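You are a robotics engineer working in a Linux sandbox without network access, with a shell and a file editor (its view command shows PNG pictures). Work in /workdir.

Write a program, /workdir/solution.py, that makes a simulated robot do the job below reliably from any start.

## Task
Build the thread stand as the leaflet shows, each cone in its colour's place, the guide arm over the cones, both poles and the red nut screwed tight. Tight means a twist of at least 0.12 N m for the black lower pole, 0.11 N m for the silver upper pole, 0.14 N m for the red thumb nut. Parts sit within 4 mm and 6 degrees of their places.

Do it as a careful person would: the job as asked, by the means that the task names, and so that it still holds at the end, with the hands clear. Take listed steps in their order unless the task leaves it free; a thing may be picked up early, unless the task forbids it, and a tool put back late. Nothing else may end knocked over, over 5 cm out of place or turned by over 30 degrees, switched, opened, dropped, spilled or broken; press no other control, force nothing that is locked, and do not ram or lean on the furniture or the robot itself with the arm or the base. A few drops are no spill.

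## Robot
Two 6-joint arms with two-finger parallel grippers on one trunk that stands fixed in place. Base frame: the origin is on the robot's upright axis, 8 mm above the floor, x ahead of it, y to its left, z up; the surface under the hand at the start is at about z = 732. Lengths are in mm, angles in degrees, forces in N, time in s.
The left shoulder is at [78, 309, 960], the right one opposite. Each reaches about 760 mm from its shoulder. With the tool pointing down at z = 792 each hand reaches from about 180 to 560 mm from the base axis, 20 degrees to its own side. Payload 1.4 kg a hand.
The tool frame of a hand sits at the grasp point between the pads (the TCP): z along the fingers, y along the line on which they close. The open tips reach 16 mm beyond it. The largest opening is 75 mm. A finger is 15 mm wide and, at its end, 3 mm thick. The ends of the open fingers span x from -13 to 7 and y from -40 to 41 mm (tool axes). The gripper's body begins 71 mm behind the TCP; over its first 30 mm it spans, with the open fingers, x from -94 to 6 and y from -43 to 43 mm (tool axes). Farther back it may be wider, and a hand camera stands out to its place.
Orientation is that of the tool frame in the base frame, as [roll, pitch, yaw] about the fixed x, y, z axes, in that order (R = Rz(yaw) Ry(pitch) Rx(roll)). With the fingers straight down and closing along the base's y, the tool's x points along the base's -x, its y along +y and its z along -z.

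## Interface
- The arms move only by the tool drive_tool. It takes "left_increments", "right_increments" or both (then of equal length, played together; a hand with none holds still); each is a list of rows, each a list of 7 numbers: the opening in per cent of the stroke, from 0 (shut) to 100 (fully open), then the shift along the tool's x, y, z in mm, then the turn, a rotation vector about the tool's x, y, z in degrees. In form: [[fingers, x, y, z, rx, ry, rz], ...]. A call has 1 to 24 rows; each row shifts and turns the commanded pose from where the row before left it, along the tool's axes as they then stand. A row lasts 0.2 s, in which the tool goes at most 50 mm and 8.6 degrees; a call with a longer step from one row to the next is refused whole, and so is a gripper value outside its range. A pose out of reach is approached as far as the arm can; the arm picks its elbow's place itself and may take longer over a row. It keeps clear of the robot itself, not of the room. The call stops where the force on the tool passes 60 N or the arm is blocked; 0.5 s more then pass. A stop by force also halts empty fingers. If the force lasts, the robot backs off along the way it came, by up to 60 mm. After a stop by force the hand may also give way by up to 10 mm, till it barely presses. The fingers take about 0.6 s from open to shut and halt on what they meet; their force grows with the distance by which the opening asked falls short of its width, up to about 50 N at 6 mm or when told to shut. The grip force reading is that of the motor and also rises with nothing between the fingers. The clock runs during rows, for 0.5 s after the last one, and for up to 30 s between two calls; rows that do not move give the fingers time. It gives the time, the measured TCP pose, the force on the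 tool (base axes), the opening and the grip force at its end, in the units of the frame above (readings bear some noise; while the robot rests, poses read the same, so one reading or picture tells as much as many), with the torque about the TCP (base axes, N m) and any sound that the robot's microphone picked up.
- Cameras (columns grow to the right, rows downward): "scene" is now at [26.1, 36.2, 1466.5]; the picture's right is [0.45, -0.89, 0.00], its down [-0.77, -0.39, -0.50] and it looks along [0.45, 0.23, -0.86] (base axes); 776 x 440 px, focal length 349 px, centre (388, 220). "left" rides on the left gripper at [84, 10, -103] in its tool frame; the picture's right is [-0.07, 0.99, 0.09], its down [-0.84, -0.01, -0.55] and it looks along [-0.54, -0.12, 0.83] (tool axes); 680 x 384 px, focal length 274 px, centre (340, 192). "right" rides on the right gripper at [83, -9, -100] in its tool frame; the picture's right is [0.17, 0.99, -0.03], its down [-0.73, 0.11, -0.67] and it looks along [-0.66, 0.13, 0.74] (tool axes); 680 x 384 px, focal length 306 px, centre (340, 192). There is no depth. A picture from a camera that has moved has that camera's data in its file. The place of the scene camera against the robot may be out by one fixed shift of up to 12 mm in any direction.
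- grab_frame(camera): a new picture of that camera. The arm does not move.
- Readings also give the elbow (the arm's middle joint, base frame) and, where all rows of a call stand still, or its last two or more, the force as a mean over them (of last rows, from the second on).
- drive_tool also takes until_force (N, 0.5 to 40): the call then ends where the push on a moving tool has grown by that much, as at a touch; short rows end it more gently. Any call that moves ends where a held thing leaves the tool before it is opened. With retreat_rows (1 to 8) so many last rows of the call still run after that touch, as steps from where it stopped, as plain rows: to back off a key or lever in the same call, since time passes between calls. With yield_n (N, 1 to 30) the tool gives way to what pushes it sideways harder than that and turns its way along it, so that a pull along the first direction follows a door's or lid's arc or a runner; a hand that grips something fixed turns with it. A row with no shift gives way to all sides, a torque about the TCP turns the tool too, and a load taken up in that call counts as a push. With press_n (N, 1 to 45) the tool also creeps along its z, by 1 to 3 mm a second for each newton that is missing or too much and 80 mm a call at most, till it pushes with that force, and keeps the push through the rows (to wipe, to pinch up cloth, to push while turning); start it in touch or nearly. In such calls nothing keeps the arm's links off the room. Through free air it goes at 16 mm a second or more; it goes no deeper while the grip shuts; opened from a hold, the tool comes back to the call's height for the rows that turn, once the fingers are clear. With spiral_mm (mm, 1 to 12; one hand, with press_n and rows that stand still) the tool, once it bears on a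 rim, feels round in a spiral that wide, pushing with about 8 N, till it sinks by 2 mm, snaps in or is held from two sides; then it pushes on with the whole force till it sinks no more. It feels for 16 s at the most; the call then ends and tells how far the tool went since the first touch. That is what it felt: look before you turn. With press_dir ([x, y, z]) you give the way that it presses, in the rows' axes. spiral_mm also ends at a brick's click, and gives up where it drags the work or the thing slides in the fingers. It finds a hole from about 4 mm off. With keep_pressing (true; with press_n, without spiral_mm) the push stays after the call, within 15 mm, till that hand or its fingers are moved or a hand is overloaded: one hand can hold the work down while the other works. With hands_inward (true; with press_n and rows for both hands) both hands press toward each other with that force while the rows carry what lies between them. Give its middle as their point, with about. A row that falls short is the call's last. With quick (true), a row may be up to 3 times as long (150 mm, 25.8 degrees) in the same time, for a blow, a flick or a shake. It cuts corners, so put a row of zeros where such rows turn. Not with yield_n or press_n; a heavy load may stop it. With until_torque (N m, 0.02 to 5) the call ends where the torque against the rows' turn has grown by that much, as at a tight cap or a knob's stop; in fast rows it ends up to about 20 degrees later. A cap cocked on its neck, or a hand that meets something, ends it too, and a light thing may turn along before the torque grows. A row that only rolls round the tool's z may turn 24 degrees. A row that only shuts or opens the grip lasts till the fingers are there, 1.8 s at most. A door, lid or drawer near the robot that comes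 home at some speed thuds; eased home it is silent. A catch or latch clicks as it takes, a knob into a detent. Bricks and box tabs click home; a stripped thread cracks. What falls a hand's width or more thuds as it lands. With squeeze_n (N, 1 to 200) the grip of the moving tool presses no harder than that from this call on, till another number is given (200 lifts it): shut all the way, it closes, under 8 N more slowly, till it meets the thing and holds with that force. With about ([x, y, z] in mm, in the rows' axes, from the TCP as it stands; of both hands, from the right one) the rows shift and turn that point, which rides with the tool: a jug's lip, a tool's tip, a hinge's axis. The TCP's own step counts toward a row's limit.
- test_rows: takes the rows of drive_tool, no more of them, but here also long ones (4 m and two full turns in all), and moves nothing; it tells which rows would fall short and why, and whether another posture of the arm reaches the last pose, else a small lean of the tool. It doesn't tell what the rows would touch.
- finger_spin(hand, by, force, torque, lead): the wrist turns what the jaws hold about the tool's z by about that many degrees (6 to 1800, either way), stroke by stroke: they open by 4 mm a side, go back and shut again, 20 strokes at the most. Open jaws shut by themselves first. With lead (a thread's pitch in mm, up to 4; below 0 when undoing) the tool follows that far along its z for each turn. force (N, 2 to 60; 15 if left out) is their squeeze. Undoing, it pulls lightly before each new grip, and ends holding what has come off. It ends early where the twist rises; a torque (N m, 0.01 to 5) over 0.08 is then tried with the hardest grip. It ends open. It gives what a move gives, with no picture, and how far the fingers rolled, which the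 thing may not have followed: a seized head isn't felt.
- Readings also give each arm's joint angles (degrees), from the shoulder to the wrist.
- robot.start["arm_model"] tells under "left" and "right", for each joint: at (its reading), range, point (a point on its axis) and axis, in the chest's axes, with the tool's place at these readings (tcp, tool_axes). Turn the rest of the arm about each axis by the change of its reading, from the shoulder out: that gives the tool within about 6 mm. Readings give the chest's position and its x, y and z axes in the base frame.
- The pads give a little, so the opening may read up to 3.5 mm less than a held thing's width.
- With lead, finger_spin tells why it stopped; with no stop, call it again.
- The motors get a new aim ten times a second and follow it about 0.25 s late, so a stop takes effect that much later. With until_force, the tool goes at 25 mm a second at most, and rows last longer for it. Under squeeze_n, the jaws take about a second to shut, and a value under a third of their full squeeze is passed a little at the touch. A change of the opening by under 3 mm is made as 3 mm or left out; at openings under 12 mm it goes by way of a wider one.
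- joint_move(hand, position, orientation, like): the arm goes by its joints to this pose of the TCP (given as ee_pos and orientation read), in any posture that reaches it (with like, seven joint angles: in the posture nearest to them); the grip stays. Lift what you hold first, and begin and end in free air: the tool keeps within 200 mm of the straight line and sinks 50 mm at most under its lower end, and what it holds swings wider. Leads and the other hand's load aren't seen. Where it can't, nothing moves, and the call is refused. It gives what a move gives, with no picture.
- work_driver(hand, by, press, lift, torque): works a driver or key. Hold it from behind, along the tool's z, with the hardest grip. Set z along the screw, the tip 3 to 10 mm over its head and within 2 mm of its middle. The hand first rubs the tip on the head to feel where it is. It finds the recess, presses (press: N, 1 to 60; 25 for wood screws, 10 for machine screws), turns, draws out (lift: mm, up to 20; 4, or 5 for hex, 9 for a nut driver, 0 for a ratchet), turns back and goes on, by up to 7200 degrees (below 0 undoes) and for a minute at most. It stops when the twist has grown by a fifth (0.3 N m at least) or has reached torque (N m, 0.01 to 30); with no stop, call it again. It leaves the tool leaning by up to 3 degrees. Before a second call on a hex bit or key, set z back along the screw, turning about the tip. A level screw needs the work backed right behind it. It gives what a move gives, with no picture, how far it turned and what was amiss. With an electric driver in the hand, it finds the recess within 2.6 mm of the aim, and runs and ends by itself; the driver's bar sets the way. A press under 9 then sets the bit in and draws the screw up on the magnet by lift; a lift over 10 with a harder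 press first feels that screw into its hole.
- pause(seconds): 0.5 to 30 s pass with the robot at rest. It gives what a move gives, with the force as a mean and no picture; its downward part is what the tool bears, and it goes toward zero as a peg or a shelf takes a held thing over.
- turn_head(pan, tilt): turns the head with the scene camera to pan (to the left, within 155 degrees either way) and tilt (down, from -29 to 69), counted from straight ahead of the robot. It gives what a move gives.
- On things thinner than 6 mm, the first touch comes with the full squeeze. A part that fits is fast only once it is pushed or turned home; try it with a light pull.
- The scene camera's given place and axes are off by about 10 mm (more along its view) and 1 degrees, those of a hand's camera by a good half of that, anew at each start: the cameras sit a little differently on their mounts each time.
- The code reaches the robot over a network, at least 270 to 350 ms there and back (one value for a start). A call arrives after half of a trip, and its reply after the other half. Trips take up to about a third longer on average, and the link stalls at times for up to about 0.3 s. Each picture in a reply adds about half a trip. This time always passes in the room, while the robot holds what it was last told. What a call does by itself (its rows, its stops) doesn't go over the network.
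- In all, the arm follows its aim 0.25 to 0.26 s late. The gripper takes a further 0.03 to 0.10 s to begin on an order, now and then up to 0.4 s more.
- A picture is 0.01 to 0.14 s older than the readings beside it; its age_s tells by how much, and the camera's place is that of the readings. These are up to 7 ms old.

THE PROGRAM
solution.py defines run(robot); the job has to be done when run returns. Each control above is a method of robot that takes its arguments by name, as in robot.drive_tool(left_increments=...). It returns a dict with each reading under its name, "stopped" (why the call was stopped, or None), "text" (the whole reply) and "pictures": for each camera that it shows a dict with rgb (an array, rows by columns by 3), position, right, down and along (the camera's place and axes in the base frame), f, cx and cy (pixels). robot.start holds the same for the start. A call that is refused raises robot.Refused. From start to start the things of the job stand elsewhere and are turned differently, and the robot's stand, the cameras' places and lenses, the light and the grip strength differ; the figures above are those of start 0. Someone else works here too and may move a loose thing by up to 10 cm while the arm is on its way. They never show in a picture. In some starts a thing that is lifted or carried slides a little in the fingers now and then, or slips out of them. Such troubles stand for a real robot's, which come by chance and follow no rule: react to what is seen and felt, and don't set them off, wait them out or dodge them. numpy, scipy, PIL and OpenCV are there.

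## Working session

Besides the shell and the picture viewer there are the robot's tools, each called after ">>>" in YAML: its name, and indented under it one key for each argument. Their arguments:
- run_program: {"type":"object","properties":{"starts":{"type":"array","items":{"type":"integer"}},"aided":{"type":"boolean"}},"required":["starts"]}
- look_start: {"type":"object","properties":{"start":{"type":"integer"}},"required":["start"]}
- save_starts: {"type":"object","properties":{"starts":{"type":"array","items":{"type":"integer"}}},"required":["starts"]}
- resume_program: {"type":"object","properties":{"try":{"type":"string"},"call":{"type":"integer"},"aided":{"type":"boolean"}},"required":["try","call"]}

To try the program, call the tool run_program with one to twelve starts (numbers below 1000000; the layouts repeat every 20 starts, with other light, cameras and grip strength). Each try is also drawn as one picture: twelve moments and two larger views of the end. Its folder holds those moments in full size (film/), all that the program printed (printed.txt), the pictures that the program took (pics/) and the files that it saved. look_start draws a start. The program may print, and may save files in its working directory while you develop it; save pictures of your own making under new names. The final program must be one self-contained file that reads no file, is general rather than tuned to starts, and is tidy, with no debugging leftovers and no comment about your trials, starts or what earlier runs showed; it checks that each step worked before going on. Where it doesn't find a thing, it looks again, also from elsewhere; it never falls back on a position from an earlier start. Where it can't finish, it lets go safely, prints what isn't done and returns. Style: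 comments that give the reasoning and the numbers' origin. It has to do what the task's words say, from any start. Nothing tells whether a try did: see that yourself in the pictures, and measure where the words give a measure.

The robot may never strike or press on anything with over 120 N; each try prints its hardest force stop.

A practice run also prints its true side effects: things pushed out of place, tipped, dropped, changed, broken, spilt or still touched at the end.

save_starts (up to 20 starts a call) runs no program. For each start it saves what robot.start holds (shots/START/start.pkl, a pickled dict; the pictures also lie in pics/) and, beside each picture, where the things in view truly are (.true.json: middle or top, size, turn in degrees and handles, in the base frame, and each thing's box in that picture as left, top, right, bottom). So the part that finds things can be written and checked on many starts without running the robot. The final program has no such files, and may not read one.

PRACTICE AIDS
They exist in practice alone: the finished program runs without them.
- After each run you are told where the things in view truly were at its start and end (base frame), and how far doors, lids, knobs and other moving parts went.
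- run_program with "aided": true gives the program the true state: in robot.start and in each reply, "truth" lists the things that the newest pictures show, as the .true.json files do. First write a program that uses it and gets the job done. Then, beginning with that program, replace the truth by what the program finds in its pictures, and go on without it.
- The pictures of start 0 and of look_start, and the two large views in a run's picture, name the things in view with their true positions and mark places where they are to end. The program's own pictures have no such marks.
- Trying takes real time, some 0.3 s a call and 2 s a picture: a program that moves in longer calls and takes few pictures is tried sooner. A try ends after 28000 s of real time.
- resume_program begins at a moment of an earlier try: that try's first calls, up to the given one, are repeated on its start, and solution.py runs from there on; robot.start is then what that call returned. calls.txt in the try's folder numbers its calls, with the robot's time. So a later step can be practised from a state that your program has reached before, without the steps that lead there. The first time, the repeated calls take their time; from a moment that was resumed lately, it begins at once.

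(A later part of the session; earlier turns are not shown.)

```bash
cd /workdir; cat src/f_motion.py src/g_look.py
```

```text
# ----------------------------------------------------------------------------
# Moving without touching anything.
# ----------------------------------------------------------------------------
class Trouble(Exception):
    """A step didn't work; the caller looks again and retries it."""


class NoWay(Trouble):
    """An arm has no free way to a pose; nothing has moved."""


class Room:
    """All that one arm has to keep clear of, as points, frozen at this moment."""

    def __init__(self, world, hand, without=(), close_work=False, reserved=()):
        """For close work the other arm is taken to be out of the way, and the fingers, which then move
        slowly and under the camera, need a third of the clearance. reserved: more bodies to avoid."""
        self.world, self.hand, self.arm, self.close_work = world, hand, world.arms[hand], close_work
        things = [t for t in world.things if t not in without and t.root().parent is not self.arm]
        # A thing that is missed may still be where it was, until it is found again.
        missed = [body for kind, body in world.missed.items() if len(world.all(kind)) < KIT[kind] and not close_work]
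        bodies = [*bodies_of(things), *missed, *reserved, *world.robot_bodies([] if close_work else [OTHER[hand]])]
        self.points = np.vstack([apply(T, shape.cloud * scale) for shape, T, scale in bodies])
        self.squares, self.floor = (self.points ** 2).sum(1), world.table_z() + world.unseen_height
        held = world.held(hand)
        self.load = [] if held is None or held in without else [(held.shape, held.relative(), held.scale())]

    def clearance(self, bodies, enough=60.0):
        """The least distance of some bodies from the room, or enough if it is more."""
        for shape, T, scale in bodies:
            middle = apply(T, shape.middle * scale)
            enough = min(enough, (shape.cloud @ T[2, :3]).min() * scale + T[2, 3] - self.floor)
            reach = shape.radius * scale + max(enough, 0)
            P = self.points[self.squares - self.points @ (2 * middle) < reach ** 2 - middle @ middle]
            P = apply(inv(T), P) / scale
            P = P[((P > shape.low - max(enough, 0)) & (P < shape.high + max(enough, 0))).all(1)]
            if len(P):
                enough = min(enough, shape.distance(P).min() * scale)
        return enough

    def around(self, q, gap=None, enough=60.0):
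        """The clearance of the arm and its load at these joint angles."""
        bodies = self.world.arm_bodies(self.hand, q, gap)[:-1]
        tool = bodies[2][1]
        if self.close_work:
            enough, bodies = 3 * self.clearance(bodies[:2], enough / 3), bodies[2:]
        return self.clearance(bodies + [(shape, tool @ T, scale) for shape, T, scale in self.load], enough)

    def along(self, poses, gap=None, enough=60.0):
        """The least clearance on straight lines through some tool poses; -99 if out of reach."""
        for A, B in zip(poses, poses[1:]):
            for share in np.linspace(0, 1, int(max(apart(A, B)) / 12) + 2):
                q = self.arm.solve(between(A, B, share))
                if joint_room(q) < 0:
                    return -99.0
                enough = self.around(q, gap, enough)
                if enough < 0:
                    return enough
        return enough

    def route(self, start, goal, margin):
        """Joint angles to pass on the way, found by growing a tree from both ends, or None.
        The margin that is asked grows from what there is at the ends."""
        ends = [(self.arm.pose(q)[:3, 3], min(0.7 * c, c - 1.5)) for q in (start, goal) for c in [self.around(q)]]
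        random, trees = np.random.default_rng(0), [[[start]], [[goal]]]

        def spare(q):
            at = self.arm.pose(q)[:3, 3]
            return self.around(q) - min(margin, *(least + 0.007 * margin * norm(at - end) for end, least in ends))

        def passable(a, b):
            length, done = np.abs(b - a) @ LEVERS, 0.0
            while done < length:
                more = spare(a + (b - a) * done / length)
                if more < 0:
                    return False
                done += more + 10
            return True

        def anywhere(wild):
            """Between the ends, with the shoulder leaning back, which lifts the hand and draws it in."""
            via = start + (goal - start) * np.clip(random.uniform(-0.3, 1.3), 0, 1)
            return via + wild * random.uniform(0.2, 1) * random.normal([0, -25, 0, 0, 0, 0], [20, 15, 20, 20, 15, 15])

        def onward(tree):
            """A short way on from a branch, mostly upward; that gets out of narrow places."""
            T = self.arm.pose(tree[random.integers(len(tree))][-1])
            return self.arm.solve(shifted(turned(T, Z * random.normal(0, 15), T[:3, 3]), random.normal(Z * 45, 40)))

        path = [start, goal] if passable(start, goal) else None
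        for attempt in range(400):
            if path:
                break
            via = onward(trees[attempt % 2]) if attempt > 30 and attempt % 3 else anywhere(min(1, 0.3 + attempt / 60))
            if joint_room(via) < 0 or spare(via) < 0:
                continue
            links = []
            for tree in trees:
                near = sorted(tree, key=lambda branch: np.abs(branch[-1] - via) @ LEVERS)[:3]
                link = next((branch for branch in near if passable(branch[-1], via)), None)
                if link:
                    tree.append(link + [via])
                    links.append(link)
            if len(links) == 2:
                path = links[0] + [via] + links[1][::-1]
        for i in range(len(path or ()) - 2, 0, -1):
            if passable(path[i - 1], path[i + 1]):
                del path[i]
        return path


LEVERS = np.array([700, 700, 500, 270, 200, 120]) * RAD     # mm that a degree of each joint moves the hand at most
SIGHT = unit([-0.35, 0, 0.94])      # in tool axes: where a hand's camera sees past the fingers
PARKED = {hand: pose(tool_turn(60 * side, 20), (200, 560 * side, 1030)) for hand, side in zip(HANDS, (1, -1))}


class Rig:
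    """The robot's controls, with every reply and picture passed on to the world."""

    def __init__(self, robot):
        self.robot, self.reply, self.world = robot, robot.start, World(robot.start)
        self.arms = self.world.arms
        self.opening = {hand: arm.gap for hand, arm in self.arms.items()}       # as last asked, in mm
        self.aims, self.holds = {}, {}

    def call(self, control, **arguments):
        try:
            self.reply = getattr(self.robot, control)(**arguments)
        except self.robot.Refused as refusal:
            raise Trouble("%s was refused: %s" % (control, refusal))
        for hand, arm in self.arms.items():
            arm.moved_to(read_pose(self.reply, hand))
            arm.gap = self.reply[hand + "_finger_gap"]
        return self.reply["stopped"]

    def picture(self, camera):
        return self.world.view(camera, self.robot.grab_frame(camera=camera)["pictures"][camera])

    def look(self, camera):
        view = self.picture(camera)
        view.found = keep_up(self.world, view)
        if view.found:
            find_missing(self.world, view)
        return view

    def rows(self, hand, angles):
        """The rows that lead through a series of joint readings."""
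        poses, opening = [link_frames(hand, q)[6] for q in angles], min(100.0, 100 * self.opening[hand] / STROKE)
        steps = [inv(A) @ B for A, B in zip(poses, poses[1:])]
        return np.round([[opening, *step[:3, 3], *turn_of(step[:3, :3])] for step in steps], 3).tolist()

    def play(self, hand, rows, **options):
        for first in range(0, len(rows), 24):
            if self.call("drive_tool", **{hand + "_increments": rows[first:first + 24]}, **options):
                break
        return self.reply["stopped"]

    def go(self, hand, T):
        """Take the tool to a pose by a free way. A narrow one is taken at half the speed, so as not to cut corners."""
        arm = self.arms[hand]
        goal = arm.solve(T)
        if joint_room(goal) < -2:
            raise NoWay("out of the %s arm's reach" % hand)
        room = Room(self.world, hand)
        for pace in (1.0, 0.5):
            path = room.route(arm.q, goal, 22 * pace)
            if path:
                break
        else:
            raise NoWay("no free way for the %s arm" % hand)
        angles = [self.aims.pop(hand, arm.q), arm.q]
        for a, b in zip(path, path[1:]):
            fine = [link_frames(hand, q)[6] for q in np.linspace(a, b, 9)]
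            steps = 8 / pace * max(np.max(np.divide(apart(A, B), (40, 8))) for A, B in zip(fine, fine[1:]))
            angles += list(np.linspace(a, b, int(steps) + 2)[1:])
        if self.play(hand, self.rows(hand, angles)):
            raise Trouble("the %s arm was stopped: %s" % (hand, self.reply["stopped"]))

    def line(self, hand, *goals, step=12.0, touching=False, **options):
        """Take the tool straight through some poses, step mm in a row. Returns why it was stopped, if it was.
        The soft arm presses with about 1.3 N for each mm that its aim lies beyond what it touches, so with
        touching that aim is remembered, and the next move begins by taking it back."""
        arm = self.arms[hand]
        angles = [self.aims.get(hand, arm.solve(arm.pose()))]
        for A, B in zip((arm.pose(angles[0]), *goals), goals):
            count = int(np.max(np.divide(apart(A, B), (step, min(1.5 * step, 7.5))))) + 1
            angles += [arm.solve(between(A, B, share)) for share in np.linspace(0, 1, count + 1)[1:]]
        if min(map(joint_room, angles[1:])) < min(-3, joint_room(arm.q) - 1):
            raise Trouble("out of the %s arm's reach" % hand)
        if self.aims.pop(hand, None) is not None or touching:
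            arm.strain()
        if not self.play(hand, self.rows(hand, angles), **options) and touching:
            self.aims[hand] = angles[-1]
        return self.reply["stopped"]

    def relax(self, hand):
        """Stop pressing, or the hand would spring forward as it lets go."""
        if hand in self.aims:
            self.line(hand, self.arms[hand].pose())

    def settle(self, hand, T, within=0.7, height=1.2):
        """Friction leaves the tool about a millimetre off its command, and a joint that breaks
        free overshoots, so add a part of what is missing until it is close, sideways and in height."""
        for _ in range(8):
            now = self.arms[hand].pose()
            if norm((T[:3, 3] - now[:3, 3]) / (within, within, height)) < 1 and apart(now, T)[1] < 1:
                break
            self.line(hand, between(now, T, 0.7))

    def fingers(self, hand, opening, **options):
        self.opening[hand] = opening
        self.play(hand, [[min(100.0, 100 * opening / STROKE), 0, 0, 0, 0, 0, 0]], **options)
        return self.arms[hand].gap

    def park(self, hand):
        if apart(self.arms[hand].pose(), PARKED[hand])[0] > 60:
            self.go(hand, PARKED[hand])

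    def viewpoint(self, hand, point, yaw, pitch, distance):
        """The tool pose from which the hand's camera has a point well in its picture."""
        R = tool_turn(yaw, pitch)
        return pose(R, point - R @ (self.world.cameras[hand].relative()[:3, 3] + distance * SIGHT))


# ----------------------------------------------------------------------------
# Looking around.
# ----------------------------------------------------------------------------
def watch(rig, hand, point, cost, reserved=()):
    """Bring a hand's camera to where it sees a point. cost(yaw, pitch, distance) ranks the
    viewpoints. Returns whether one could be reached."""
    world, arm = rig.world, rig.arms[hand]
    room, blockers = Room(world, hand, reserved=reserved), world.blockers([OTHER[hand]])
    options = itertools.product(heading(point - arm.root) + np.arange(-90, 91, 15), range(-30, 61, 15),
                                (170, 210, 260, 320, 390, 470))
    routes = 0
    for option in sorted(options, key=lambda option: cost(*option)):
        T = rig.viewpoint(hand, point, *option)
        q, eye = arm.solve(T), (T @ world.cameras[hand].relative())[:3, 3]
        if joint_room(q) > 4 and q[2] > 42 and world.visible(point[None], eye, blockers)[0] and room.around(q) > 28:
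            try:
                rig.go(hand, T)
                return True
            except NoWay:
                routes += 1
                if routes == 3:
                    break
    return False


def near(yaw, pitch, distance):
    """A cost for watch: how far a viewpoint is from this one."""
    return lambda y, p, d: abs(wrap(y - yaw)) + abs(p - pitch) + abs(d - distance) / 4


def nearest_hand(point):
    return min(HANDS, key=lambda hand: norm(point - ROOTS[hand]))


def face(rig, hand, thing, side, distance=230):
    """Bring a camera close to a thing, so many degrees aside of the arm's direction."""
    P = thing.point(thing.shape.cloud)
    top = level(P.mean(0)) + Z * (P[:, 2].max() + 3)
    return watch(rig, hand, top, near(heading(top - ROOTS[hand]) + side, 15, distance))


def look_at(rig, hand, thing, side, distance=230):
    """Whether a thing shows in a close picture."""
    return face(rig, hand, thing, side, distance) and thing in rig.look(hand).found


def confirm(rig, hand, thing):
    """Look at a thing from other sides until it shows."""
    return any(thing in rig.world.things and look_at(rig, hand, thing, side) for side in (35, -35, 0))


def overlook(rig, pan=15):
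    """A picture from the head, with all that it shows taken in. The arms and their shadows get out of the way first."""
    with suppress(Trouble):
        for hand in HANDS:
            rig.park(hand)
    if norm(np.subtract(rig.reply["head pan, tilt"], (pan, 57))) > 2:
        rig.call("turn_head", pan=pan, tilt=57)
    view = rig.picture("scene")
    if rig.world.unseen_height:
        find_table(rig.world, view)
    view.found = keep_up(rig.world, view)
    find_missing(rig.world, view)
    if pan == 15:
        note_changes(rig.world, view)
    return view


def examine(rig, thing):
    """From afar, a fallen part can't be told from a standing one, nor always from clutter.
    Take close pictures from three sides, and keep the pose that suits them best, if any does."""
    world, shots = rig.world, []
    hand = nearest_hand(thing.pose()[:3, 3])
    rig.park(OTHER[hand])
    for side in (35, -35, 0):
        if face(rig, hand, thing, side, 210):
            view = rig.picture(hand)
            world.track(view)
            view.camera = Still(view.camera)
            shots.append((view, [blocker for blocker in world.blockers() if blocker[3] is not thing]))
    support, T, leaning = likeliest_pose(world, shots, thing.kind, thing.pose()) if shots else (0, None, False)
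    debug("examined", thing.kind, "%.2f" % support, thing.pose()[:3, 3], shots and (T[:3, 3], round(tilt_of(T))), leaning)
    if support < (0.48 if thing.kind in STEEL else 0.6):       # steel mirrors the table, which dims its edges
        world.dismiss(thing)
    else:
        thing.put(world.table, inv(world.table.pose()) @ T, 0.25 * freedom(thing.kind, T, 5, leaning))
        thing.steady = thing.examined = True


def loose_parts(world):
    return [t for t in world.things if t.parent is world.table and t.kind not in ("foot", "rack", "leaflet")]


def search_views(rig, kind):
    """Pictures of the whole table: from the head, then from the hands, first where the thing was missed."""
    world = rig.world
    for pan in (15, 15, 40, -15, 15):
        yield overlook(rig, pan)
    places = [world.missed[kind][1][:2, 3]] if kind in world.missed else []
    for place in places + [(x, y) for y in (550, 300, 50, -50, -250) for x in (350, 580)]:
        point = np.array([*place, world.table_z() + 110])
        hand = nearest_hand(point)
        rig.park(OTHER[hand])
        if watch(rig, hand, point, near(heading(point - ROOTS[hand]), -15, 260)):
            yield rig.look(hand)


def look_for(rig, kind, count):
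    """Search until so many things of a kind are known for sure, standing or fallen. Returns whether they are."""
    world, views = rig.world, search_views(rig, kind)

    def doubtful():
        return [t for t in loose_parts(world) if t.kind == kind and not t.examined
                and (not t.steady or kind == "eyelet" or kind in world.missed)]

    while True:
        for thing in doubtful():
            examine(rig, thing)
        if len(world.all(kind)) >= count:
            return True
        view = next(views, None)
        if view is None:
            world.phantoms.clear()      # one of them may have been real
            return False
        if view.found and len(world.all(kind)) < count:
            find_one(world, view, kind, fallen=True)


def calibrate(rig, hand):
    """Show the arm's camera the known things from varied postures; that tells the arm's errors."""
    world, root = rig.world, ROOTS[hand]
    foot = world.one("foot").pose()[:3, 3]
    own = [t.pose()[:3, 3] for t in world.things if t.kind in (CONES if hand == "left" else ("rack", "guide arm"))]
    own = np.mean(own or [foot], axis=0)
    matched = 0
    for share, yaw, pitch, distance in ((0.5, 0, -15, 280), (0.5, 30, 0, 280), (1, 0, 0, 210), (1, -30, -15, 210),
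                                        (0, -45, 0, 210), (0, 0, 15, 210), (0, 45, 0, 210)):
        point = foot + share * (own - foot)
        if watch(rig, hand, point + Z * 110, near(heading(point - root) + yaw, pitch, distance)):
            view = rig.picture(hand)
            if rig.opening[hand] > 30 and world.fit_fingers(view, hand):
                rig.fingers(hand, 25)
                view = rig.picture(hand)
                world.fit_fingers(view, hand)
            matched += len(keep_up(world, view)) > 1
            if matched > 2:
                find_missing(world, view)
    rig.fingers(hand, STROKE)
    rig.park(hand)
    if matched < 4:
        raise Trouble("the %s camera's pictures don't agree with the head's" % hand)


def survey(rig):
    """Find the kit, learn the arms' errors and read the leaflet. Returns the cones from left to right."""
    world = rig.world
    if world.table_top is None:
        view = world.view("scene", rig.robot.start["pictures"]["scene"])
        find_table(world, view)
        if find_one(world, view, "foot"):
            find_leaflet(world, view)       # it stands tall enough to be in an arm's way
    for hand in HANDS:
        rig.opening[hand] = STROKE
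        rig.park(hand)
    for pan in (10, 35, -12):
        overlook(rig, pan)
    if not world.one("foot") or not world.one("leaflet"):
        raise Trouble("the foot or the leaflet doesn't show")
    for hand in HANDS:
        calibrate(rig, hand)
    world.unseen_height = 0.0
    orders = [read_colour_order(world, overlook(rig))]
    for hand, side in itertools.product(HANDS, (0, 30, -30)):
        if orders[-1] and orders.count(orders[-1]) > 1:
            break
        point = world.one("leaflet").point(on_leaflet([(0, 100)])[0] - 5 * Y)
        if watch(rig, hand, point, near(heading(point - ROOTS[hand]) + side, 30, 320)):
            view = rig.look(hand)
            if world.fit(view, [world.one("leaflet")], world.blockers()):
                orders.append(read_colour_order(world, view))
    else:
        raise Trouble("the cones' colours can't be read from the leaflet")
    for kind, count in KIT.items():
        look_for(rig, kind, count)
    return orders[-1]
```

```bash
cd /workdir; cat src/h_plan.py src/j_main.py
```

```text
# ----------------------------------------------------------------------------
# Choosing grips. The stand is too far and too high for fingers that point straight
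# down, so they lean forward. They always close level, across the part's axis.
# ----------------------------------------------------------------------------
class Grip:
    """How a kind of part is held. places: where on its axis the pads may take it, and how far
    behind their tips (low parts get the very tips); lift: what frees it from where it stands."""

    def __init__(self, places, width, squeeze, lift=30.0):
        self.places, self.width, self.squeeze, self.lift = places, width, squeeze, lift
        self.gap = min(STROKE, width + 18)


HARD = 200      # as a squeeze: no limit, which gives about 50 N
GRIPS = {
    "lower pole": Grip([(95, 11), (65, 11)], 16.5, HARD), "upper pole": Grip([(70, 11), (45, 11)], 15.0, HARD),
    "spindle": Grip([(60, 11), (85, 11)], 7.4, HARD, lift=55), "dish": Grip([(9, 0)], 20.2, 40),
    "centre": Grip([(12, 0), (20, 0), (20, 7)], 35.0, 30), "guide arm": Grip([(9.5, 0)], 20.6, 50),
    "nut": Grip([(8, 0), (13, 3.5)], 28.5, 26), "eyelet": Grip([(9.5, 0), (12.5, 3.5)], 13.8, 25),
    "foot": Grip([(FOOT_TOP + 5.5, 0)], 23.0, HARD, lift=0), **{cone: Grip([(76, 9)], 46.0, 25) for cone in CONES},
}
YAWS = np.array(sorted(range(-100, 101, 10), key=abs))      # from the arm's own direction
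PITCHES = sorted({*range(-180, 180, 6), 45, 51, 56})    # finer where the arm reaches farthest
BEST_PITCH = 36     # leaves the wrist mid-range over the stand and the camera a good view


def tool_at(point, yaw, pitch, bite, floor=0.0):
    """The tool pose that has a point between the pads, bite behind the tips, which stay off the floor.
    At the very tips it is the lower corner of a leaning pad that holds."""
    R = tool_turn(yaw, pitch)
    T = pose(R, point - R @ (0 if bite else pitch / 12, 0, 15 - bite))
    return shifted(T, Z * max(0.0, floor + 1.5 - apply(T, TIP_CORNERS)[:, 2].min()))


class Hold(NamedTuple):
    """A hand's place on a part; pitch counts from the part's axis, side from the guide arm's bar."""
    hand: str
    height: float
    bite: float
    pitch: float
    side: float = None

    def tool(self, thing, T, yaw, lean=0.0):
        """The tool pose with the part at T, its axis leaning by lean toward the hand's heading yaw."""
        floor = (thing.shape.cloud @ T[2, :3]).min() * thing.scale() + T[2, 3]
        point = apply(T, (thing.axis + Z * self.height) * thing.scale())
        return tool_at(point, yaw, wrap(self.pitch - lean), self.bite, floor)


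class Seat:
    """Where a part goes: its axis meets the point `at` of the thing `on`, and from there it sinks
    by depth, the last mm of that (thread) by being screwed."""

    def __init__(self, kind, on, at, depth, thread=0.0):
        self.kind, self.on, self.at = kind, on, at
        self.depth, self.free = depth * on.scale(), (depth - thread) * on.scale()
        self.friction = [0.08]      # N m that the arm reads while the part turns freely

    def entry(self):
        return self.on.point(self.at)

    def pose(self, thing, sunk):
        """The pose of the part when it has sunk so far; it heads as the foot does."""
        R = self.on.root().pose()[:3, :3]
        return pose(R, self.entry() - Z * sunk - R @ thing.axis * thing.scale())


def backed_off(T):
    """Where the hand waits before it takes a part and after it has let go."""
    return shifted(T, Z * 12 - 45 * T[:3, 2])


def access_cost(room, T, gap, lift, limit=np.inf):
    """How awkward it is to reach a tool pose from behind and to go straight up from it; inf if it can't be
    done or is above limit. A stretched arm strays, so a straight elbow counts."""
    arm, poses = room.arm, [backed_off(T), T, shifted(T, Z * lift)]
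    cost = abs(wrap(yaw_of(T) - heading(T[:3, 3] - arm.root))) / 4
    q = arm.solve(T) if cost < limit else None
    if joint_room(q) < 0:
        return np.inf
    least = min(joint_room(q), *(joint_room(arm.solve(P)) for P in poses[::2]))
    cost += 1.2 * max(0, 15 - least) + 0.6 * max(0, 60 - q[2])
    clear = room.around(q, gap, 20) if least >= 0 and cost < limit else 0
    if clear > 3.5 and cost + 3 * (20 - clear) < limit:
        clear = room.along(poses, gap, clear)
    return cost + 3 * (20 - clear) if clear > 3.5 else np.inf


def fits_hand(thing, T, tool):
    """Whether the part at T stays clear of the palm and the camera."""
    P = apply(T, thing.shape.cloud * thing.scale())
    return all(shape.distance(apply(inv(B), P)).min() > 5 for shape, B, _ in hand_bodies(tool, 0)[2:])


FALLEN = 35     # degrees; a part that is tilted less only leans on something


def on_its_side(T):
    return FALLEN < tilt_of(T) < 180 - FALLEN


def stances(T, root):
    """(yaw, lean): the headings from which level jaws can take a part at T, and how far it leans that way."""
    axis, spin = T[:3, 2], heading(T[:3, 0])
    if on_its_side(T):
        return [(heading(axis), tilt_of(T)), (heading(axis) + 180, -tilt_of(T))]
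    axes = [(yaw, turn(-Z * yaw) @ axis) for yaw in spin + np.round(heading(T[:3, 3] - root) - spin, -1) + YAWS]
    return [(yaw, np.arctan2(ahead, up) / RAD) for yaw, (ahead, aside, up) in axes if abs(aside) < np.sin(11 * RAD)]


class Stop:
    """A pose in which a part rests, with (cost, yaw, lean) for each Hold that a hand can have on it there."""

    def __init__(self, world, thing, T, lift, only=None, reserved=()):
        self.pose, self.ways, grip = T, {}, GRIPS[thing.kind]
        for hand in (hand for hand in HANDS if norm(level(T[:3, 3] - ROOTS[hand])) < 820):
            room = Room(world, hand, [thing], True, reserved)
            for (yaw, lean), place, pitch in itertools.product(stances(T, ROOTS[hand]), grip.places, PITCHES):
                side = round(yaw - heading(T[:3, 0])) % 360 if thing.kind == "guide arm" else None
                hold = Hold(hand, *place, pitch, side)
                upright = abs(lean) < FALLEN
                if -45 < wrap(pitch - lean) < 85 and (hold.bite or upright) and (only is None or hold in only):
                    extra = 4 * grip.places.index(place) + abs(pitch - BEST_PITCH) / 4 * upright
                    tool, limit = hold.tool(thing, T, yaw, lean), self.ways.get(hold, [np.inf])[0] - extra
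                    cost = access_cost(room, tool, grip.gap, lift, limit)
                    if cost < limit and fits_hand(thing, T, tool):
                        self.ways[hold] = cost + extra, yaw, lean
        self.cost = min((way[0] for way in self.ways.values()), default=np.inf)


class Carry(NamedTuple):
    cost: float
    hold: Hold
    source: Stop
    target: Stop


def easiest_carry(source, target):
    costs = {hold: way[0] + target.ways[hold][0] for hold, way in source.ways.items() if hold in target.ways}
    hold = min(costs, key=costs.get, default=None)
    return Carry(costs.get(hold, np.inf), hold, source, target)


def free_spots(world, thing):
    """Roomy places on the table: between the arms, and close in front of each, where its wrist turns farthest."""
    taken = np.vstack([t.point(t.shape.cloud[::4]) for t in world.things if t is not thing])
    spots = np.array([(x, y, world.table_z()) for x in range(250, 600, 20) for y in range(-400, 620, 20)
                      if within_reach(world, (x, y), 35 + thing.shape.radius)])
    room = np.array([norm(level(taken - spot), axis=1).min() for spot in spots]) - thing.shape.radius
    best = {np.argmax(np.minimum(room, 70) - 0.35 * norm(level(spots - (*wish, 0)), axis=1) - 999 * (room < 15))
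            for wish in ((380, 0), (300, 0), (470, 0), (320, 300), (320, -300))}
    return [spots[i] for i in best if room[i] >= 15]


def table_stops(world, thing, tilts, only=None, reserved=()):
    """Stops on the bare table, with the part's top tilted so far away from the arm or toward it."""
    stops = []
    for spot, tilt in itertools.product(free_spots(world, thing), tilts):
        away = heading(spot - ROOTS[nearest_hand(spot)])
        for spin in (0, -90, 90, 180) if thing.kind == "guide arm" else (0, 180) if tilt % 180 else (0,):
            T = shifted(resting_pose(thing.kind, turn(Z * (away + spin)) @ turn(Y * tilt), thing.scale()), spot)
            stops.append(Stop(world, thing, T, 30, only, reserved))
    return stops


def rests(thing):
    """The tilts at which a part may be put down. One that stands on its head is righted by way of lying.
    The wrist can't quite lay it flat from there, but it sinks onto its side from 14 degrees short."""
    tilt, upright = tilt_of(thing.pose()), [0] * (thing.kind != "spindle")
    if thing.kind not in FALLEN_TILTS or (tilt < FALLEN and upright):
        return upright
    flat = FALLEN_TILTS[thing.kind][-1]
    return upright + ([flat, flat + 14, 180] if tilt > 180 - FALLEN else [flat])


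def plan_carry(world, thing, goal, detours=True):
    """The first Carry on the easiest way to a goal Stop, with the cost of the whole way (inf if there is none).
    Where no one hold suits both ends, the part is set down on the table and taken anew."""
    source = Stop(world, thing, thing.pose(), GRIPS[thing.kind].lift)
    direct = easiest_carry(source, goal)
    detour = 90 if "pole" in thing.kind else 40     # a pole left standing by itself may topple
    if not detours or direct.cost <= source.cost + goal.cost + detour:
        return direct
    stops = table_stops(world, thing, rests(thing))
    best = {stop: easiest_carry(stop, goal) for stop in [source, *stops]}
    for _, a, b in itertools.product(range(3), best, stops):
        first = easiest_carry(a, b)
        if first.cost + detour + best[b].cost < best[a].cost:
            best[a] = first._replace(cost=first.cost + detour + best[b].cost)
    return best[source]


def plan_strokes(world, thing):
    """(Hold, first yaw, last yaw) of the widest clockwise stroke on a part that is screwed."""
    grip, T, best = GRIPS[thing.kind], thing.pose(), (-np.inf, None)
    for hand in HANDS:
        room = Room(world, hand, [thing], close_work=True)
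        for pitch, place in itertools.product(range(0, 85, 6), grip.places):
            hold, run = Hold(hand, *place, pitch), []
            for yaw in heading(T[:3, 3] - room.arm.root) + np.arange(-50, 51, 10):
                tool = hold.tool(thing, shifted(T, -Z * 4), yaw)      # it sinks as it is screwed
                q = room.arm.solve(tool)
                free = (joint_room(q) > 5 and room.around(q, grip.gap, 12) > 10 and fits_hand(thing, T, tool)
                        and joint_room(room.arm.solve(backed_off(shifted(tool, Z * 6)))) > 1)
                run = run + [(yaw, q[2])] if free else []
                merit = len(run) - abs(pitch - BEST_PITCH) / 20 - max(0, 60 - min([60] + [e for _, e in run])) / 7
                if len(run) > 2 and merit > best[0]:
                    best = merit, (hold, run[-1][0], run[0][0])
    if best[1] is None:
        raise Trouble("no hand can turn the %s" % thing.kind)
    return best[1]


def plan_pinch(world, guide, swing_by):
    """(hand, tool pose) at which shutting fingers swing the guide arm so far, or as far as they open."""
    rooms = {hand: Room(world, hand, close_work=True) for hand in HANDS}
    for limit in (14, 9, 5):
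        T = turned(guide.pose(), Z * np.clip(swing_by, -limit, limit), guide.point(guide.axis))
        pinches = [(hand, tool_at(apply(T, at), heading(T[:3, 0]) + spin + back, pitch, 6))
                   for at, spin in (((0, -8, 2), 90), ((-70, -36.8, 2), 0), ((70, -36.8, 2), 0))
                   for hand, back, pitch in itertools.product(HANDS, (0, 180), (24, 36, 48))]
        costs = [access_cost(rooms[hand], tool, STROKE, 10) for hand, tool in pinches]
        if min(costs) < np.inf:
            debug(" pinch", limit, np.argmin(costs) // 12, "%.0f" % min(costs))
            return pinches[np.argmin(costs)]
    raise NoWay("no hand can swing the guide arm")


# ----------------------------------------------------------------------------
# The job.
# ----------------------------------------------------------------------------
def clear_hands(rig, at_any_rate=False):
    """Get both arms free of the work, put down what they still hold, and park them. A spindle that
    can't be laid flat stays in the hand, unless it has to go; then it is left to sink from a slant."""
    world = rig.world
    for hand in sorted(HANDS, key=lambda hand: world.held(hand) is not None):
        arm = rig.arms[hand]
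        with suppress(Trouble):
            check_hold(rig, hand)
        rig.relax(hand)
        thing = world.held(hand)
        if thing is None and rig.opening[hand] == 0:
            rig.fingers(hand, min(STROKE, arm.gap + 15))
        room, T = Room(world, hand), arm.pose()
        if room.around(arm.q) < 10:
            ways = [shifted(T, Z * up) for up in (30, 60, 110)] + [backed_off(T)] * (thing is None)
            with suppress(Trouble):
                rig.line(hand, max(ways, key=lambda way: room.along([between(T, way, 0.8), way], enough=20)), step=8)
        for tilt in rests(thing) + [75, 60, 45] * (at_any_rate and thing.kind == "spindle") if thing else ():
            if world.held(hand):
                for stop in sorted(table_stops(world, thing, [tilt], [rig.holds[hand]]), key=lambda stop: stop.cost):
                    with suppress(NoWay):
                        if stop.ways and world.held(hand):
                            set_down(rig, hand, stop)
        with suppress(NoWay):
            rig.park(hand)


def persist(rig, step, *arguments, tries=8):
    """Do a step; after trouble, get clear, look again and repeat it."""
    for done in range(1, tries + 1):
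        try:
            return step(rig, *arguments)
        except Trouble as trouble:
            if done == tries:
                raise
            print("Trying again:", trouble)
            with suppress(Trouble):
                clear_hands(rig, done > 1)
            overlook(rig)


def set_aside(rig, thing, reserved=()):
    """Move a loose part to a free place on the table."""
    source = Stop(rig.world, thing, thing.pose(), 30)
    stops = table_stops(rig.world, thing, rests(thing), reserved=reserved)
    carry = min((easiest_carry(source, stop) for stop in stops), key=lambda carry: carry.cost, default=None)
    if carry is None or carry.hold is None:
        raise Trouble("no hand can set the %s aside" % thing.kind)
    debug("aside", thing.kind, thing.pose()[:3, 3], carry.hold, carry.target.pose[:3, 2:].T)
    take(rig, thing, carry)
    set_down(rig, carry.hold.hand, carry.target)


def unload(rig, carrier):
    """Move what lies on the guide arm or the foot to the table."""
    for thing in loose_parts(rig.world):
        if thing in rig.world.things and thing.kind not in CARRIERS:
            if carrier.shape.distance(apply(inv(carrier.pose()), thing.point(thing.shape.cloud))).min() < 2:
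                set_aside(rig, thing)


FARTHEST_STUD = 600     # mm from a shoulder; by the arm's model, the top of the stand is out of reach beyond 630
FOOT_LEEWAY = 38        # mm that the foot may be slid: well inside the 5 cm that the task allows


def draw_foot_closer(rig, origin):
    """Slide a foot that stands too far away toward the nearer arm, by its boss."""
    world, foot = rig.world, rig.world.one("foot")
    T = foot.pose()
    root = rig.arms[nearest_hand(foot.point(foot.axis))].frames()[0, :3, 3]
    away = level(foot.point(foot.axis) - root)
    others = np.vstack([t.point(t.shape.cloud) for t in world.things if t is not foot])
    shifts = [np.zeros(3)] + [shift for length in (14, 21, 29, FOOT_LEEWAY - 2) for shift in ring(length, 0, 24)
                              if norm(level(T[:3, 3] + shift - origin)) < FOOT_LEEWAY
                              and foot.shape.distance(apply(inv(shifted(T, shift)), others) / foot.scale()).min() > 10]
    shift = min(shifts, key=lambda shift: norm(away + shift))
    if norm(away) < FARTHEST_STUD or norm(away + shift) > norm(away) - 12:
        return
    carry = easiest_carry(Stop(world, foot, T, 0), Stop(world, foot, shifted(T, shift), 0))
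    if carry.hold:
        hand, arm = carry.hold.hand, rig.arms[carry.hold.hand]
        debug("draw", norm(away), shift, carry.hold)
        take(rig, foot, carry)
        goal = shifted(arm.pose(), shift)
        rig.line(hand, goal, step=3, touching=True)
        # It takes about 10 N, for which the soft arm has to aim a centimetre farther.
        lag = level(goal[:3, 3] - arm.pose()[:3, 3])
        rig.line(hand, shifted(goal, unit(lag) * min(norm(lag), 14)), step=2, touching=True)
        let_go(rig, hand, world.table, shifted(T, level(foot.pose()[:3, 3] - T[:3, 3])))
        rig.park(hand)
        overlook(rig)
        if not confirm(rig, hand, foot):
            raise Trouble("the foot doesn't show where it was slid to")
        debug("drawn", foot.pose()[:3, 3] - T[:3, 3], apart(T, foot.pose()))


def stand_before(foot, kind):
    """The bodies of the stand as far as it may be built when a part of this kind is fetched."""
    upper = BOSS_TOP + LOWER_SHOULDER
    stages = [("lower pole", [FOOT_STUD], BOSS_TOP), ("spindle", FOOT_HOLES, SPINDLE_REST),
              ("dish", FOOT_HOLES, FOOT_TOP), (CONES[0], FOOT_HOLES, CONE_REST), ("upper pole", [FOOT_STUD], upper),
              ("guide arm", [np.subtract(FOOT_STUD, GUIDE_HUB)], upper + UPPER_SHOULDER)]
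    count = {"lower pole": 0, "spindle": 2, "dish": 3, "centre": 3, "guide arm": 5, "nut": 6, "eyelet": 6}.get(kind, 4)
    return [(SHAPES[part], pose(foot.pose()[:3, :3], foot.point((*at, z))), foot.scale())
            for part, places, z in stages[:count] for at in places]


def clear_site(rig):
    """Bring forward the parts that the growing stand would shut in."""
    world, foot = rig.world, rig.world.one("foot")
    unload(rig, foot)
    for thing in loose_parts(world):
        if thing in world.things and norm(thing.point(thing.axis) - foot.point(foot.axis)) < 260:
            stand = stand_before(foot, thing.kind)
            later = Stop(world, thing, thing.pose(), 30, reserved=stand).cost
            if later > 45 and later > Stop(world, thing, thing.pose(), 30).cost + 35:
                set_aside(rig, thing, stand)


def fit_part(rig, seat):
    """Bring a loose part of the right kind to a seat. Returns it."""
    world, kind = rig.world, seat.kind
    overlook(rig)
    for _ in range(6):
        if not look_for(rig, kind, 1 + sum(t.built for t in world.all(kind))):
            raise Trouble("no loose %s can be found" % kind)
        loose = [t for t in world.all(kind) if not t.built]
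        if kind == "guide arm":
            unload(rig, loose[0])
        goal = Stop(world, loose[0], seat.pose(loose[0], seat.free), seat.free + 18)
        hand = next((hand for hand in HANDS if world.held(hand) in loose), None)
        if hand is None:
            loose.sort(key=lambda thing: plan_carry(world, thing, goal, False).cost if len(loose) > 1 else 0)
            plans = ((thing, plan_carry(world, thing, goal)) for thing in loose)
            thing, carry = next(((thing, carry) for thing, carry in plans if carry.cost < np.inf), (None, None))
            if carry is None:
                for thing in [t for t in loose if t.parent is world.table and kind in world.missed]:
                    world.dismiss(thing)        # it may only have looked like the one that was missed
                raise Trouble("no hand can bring a %s to its seat" % kind)
            debug(kind, thing.pose()[:3, 3], "%.0f" % carry.cost, carry.hold, carry.target is goal or carry.target.pose[:3, 2:].T)
            hand = carry.hold.hand
            take(rig, thing, carry)
            if carry.target is not goal:
                set_down(rig, hand, carry.target)
                continue
        if rig.holds[hand] not in goal.ways:
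            raise Trouble("the seat of the %s is out of reach" % kind)
        thing = world.held(hand)
        leave(rig, hand, seat, insert(rig, hand, seat, goal.ways[rig.holds[hand]][1]))
        return thing
    raise Trouble("the %s doesn't get to its seat" % kind)


def fit_row(rig, seats):
    """Fill three seats, the farthest first, so that no hand has to reach over a finished one."""
    far = sorted(seats, key=lambda seat: -min(norm(seat.entry() - root) for root in ROOTS.values()))
    parts = {seat: persist(rig, fit_part, seat) for seat in far}
    return [parts[seat] for seat in seats]


def on_spindles(kinds, spindles, rest):
    """Seats on the spindles for parts that come to rest so high over the foot's underside."""
    return [Seat(kind, spindle, Z * SPINDLE_LENGTH, SPINDLE_LENGTH + SPINDLE_REST - rest)
            for kind, spindle in zip(kinds, spindles)]


STEPS = ("finding the kit", "the lower pole", "the spindles", "the dishes", "the centres", "the cones",
         "the upper pole", "the guide arm", "the nut", "the eyelets", "the last check")


def build(rig):
    """The leaflet's steps in its order; yields after each of STEPS."""
    cones = persist(rig, survey, tries=3)
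    foot = rig.world.one("foot")
    for origin in [foot.pose()[:3, 3]] * 2:       # twice, as the pads may slip off the tapered boss
        persist(rig, draw_foot_closer, origin, tries=3)
    persist(rig, clear_site, tries=4)
    yield
    seat = Seat("lower pole", foot, (*FOOT_STUD, STUD_TOP), *THREADS["lower pole"])
    lower = persist(rig, fit_part, seat)
    persist(rig, screw, lower, seat, tries=3)
    yield
    spindles = fit_row(rig, [Seat("spindle", foot, (*at, FOOT_TOP), FOOT_TOP - SPINDLE_REST) for at in FOOT_HOLES])
    yield
    for kinds, rest in ((["dish"] * 3, FOOT_TOP), (["centre"] * 3, CENTRE_REST), (cones, CONE_REST)):
        fit_row(rig, on_spindles(kinds, spindles, rest))
        yield
    seat = Seat("upper pole", lower, Z * LOWER_TOP, *THREADS["upper pole"])
    upper = persist(rig, fit_part, seat)
    persist(rig, screw, upper, seat, tries=3)
    yield
    guide = persist(rig, fit_part, Seat("guide arm", upper, Z * UPPER_TOP, UPPER_TOP - UPPER_SHOULDER))
    yield
    seat = Seat("nut", upper, Z * UPPER_TOP, *THREADS["nut"])
    nut = persist(rig, fit_part, seat)
    persist(rig, screw, nut, seat, 1.5, tries=3)
    persist(rig, square, guide, tries=3)
    persist(rig, screw, nut, seat, tries=3)
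    yield
    fit_row(rig, [Seat("eyelet", guide, (*at, GUIDE_TOP), EYELET_STEM) for at in GUIDE_HOLES])
    yield
    # A push at the bar's end can ease the threads below it. A twist of the nut passes through all three.
    persist(rig, screw, nut, seat, tries=3)
    if abs(persist(rig, skew, guide, tries=2)) > 6:
        raise Trouble("the guide arm has turned away from the cones")
    yield


def run(robot):
    rig, done = Rig(robot), 0
    try:
        for _ in build(rig):
            done += 1
        twists = ["%s %.2f N m" % (t.kind, t.twist) for t in rig.world.things if t.twist is not None]
        print("The thread stand is built. Tightened to: %s." % ", ".join(twists))
    except Exception as error:      # whatever it is, the hands have to be got clear
        print("Stopped: %s. Not done: %s." % (error, ", ".join(STEPS[done:])))
    with suppress(Trouble):
        clear_hands(rig, True)
```

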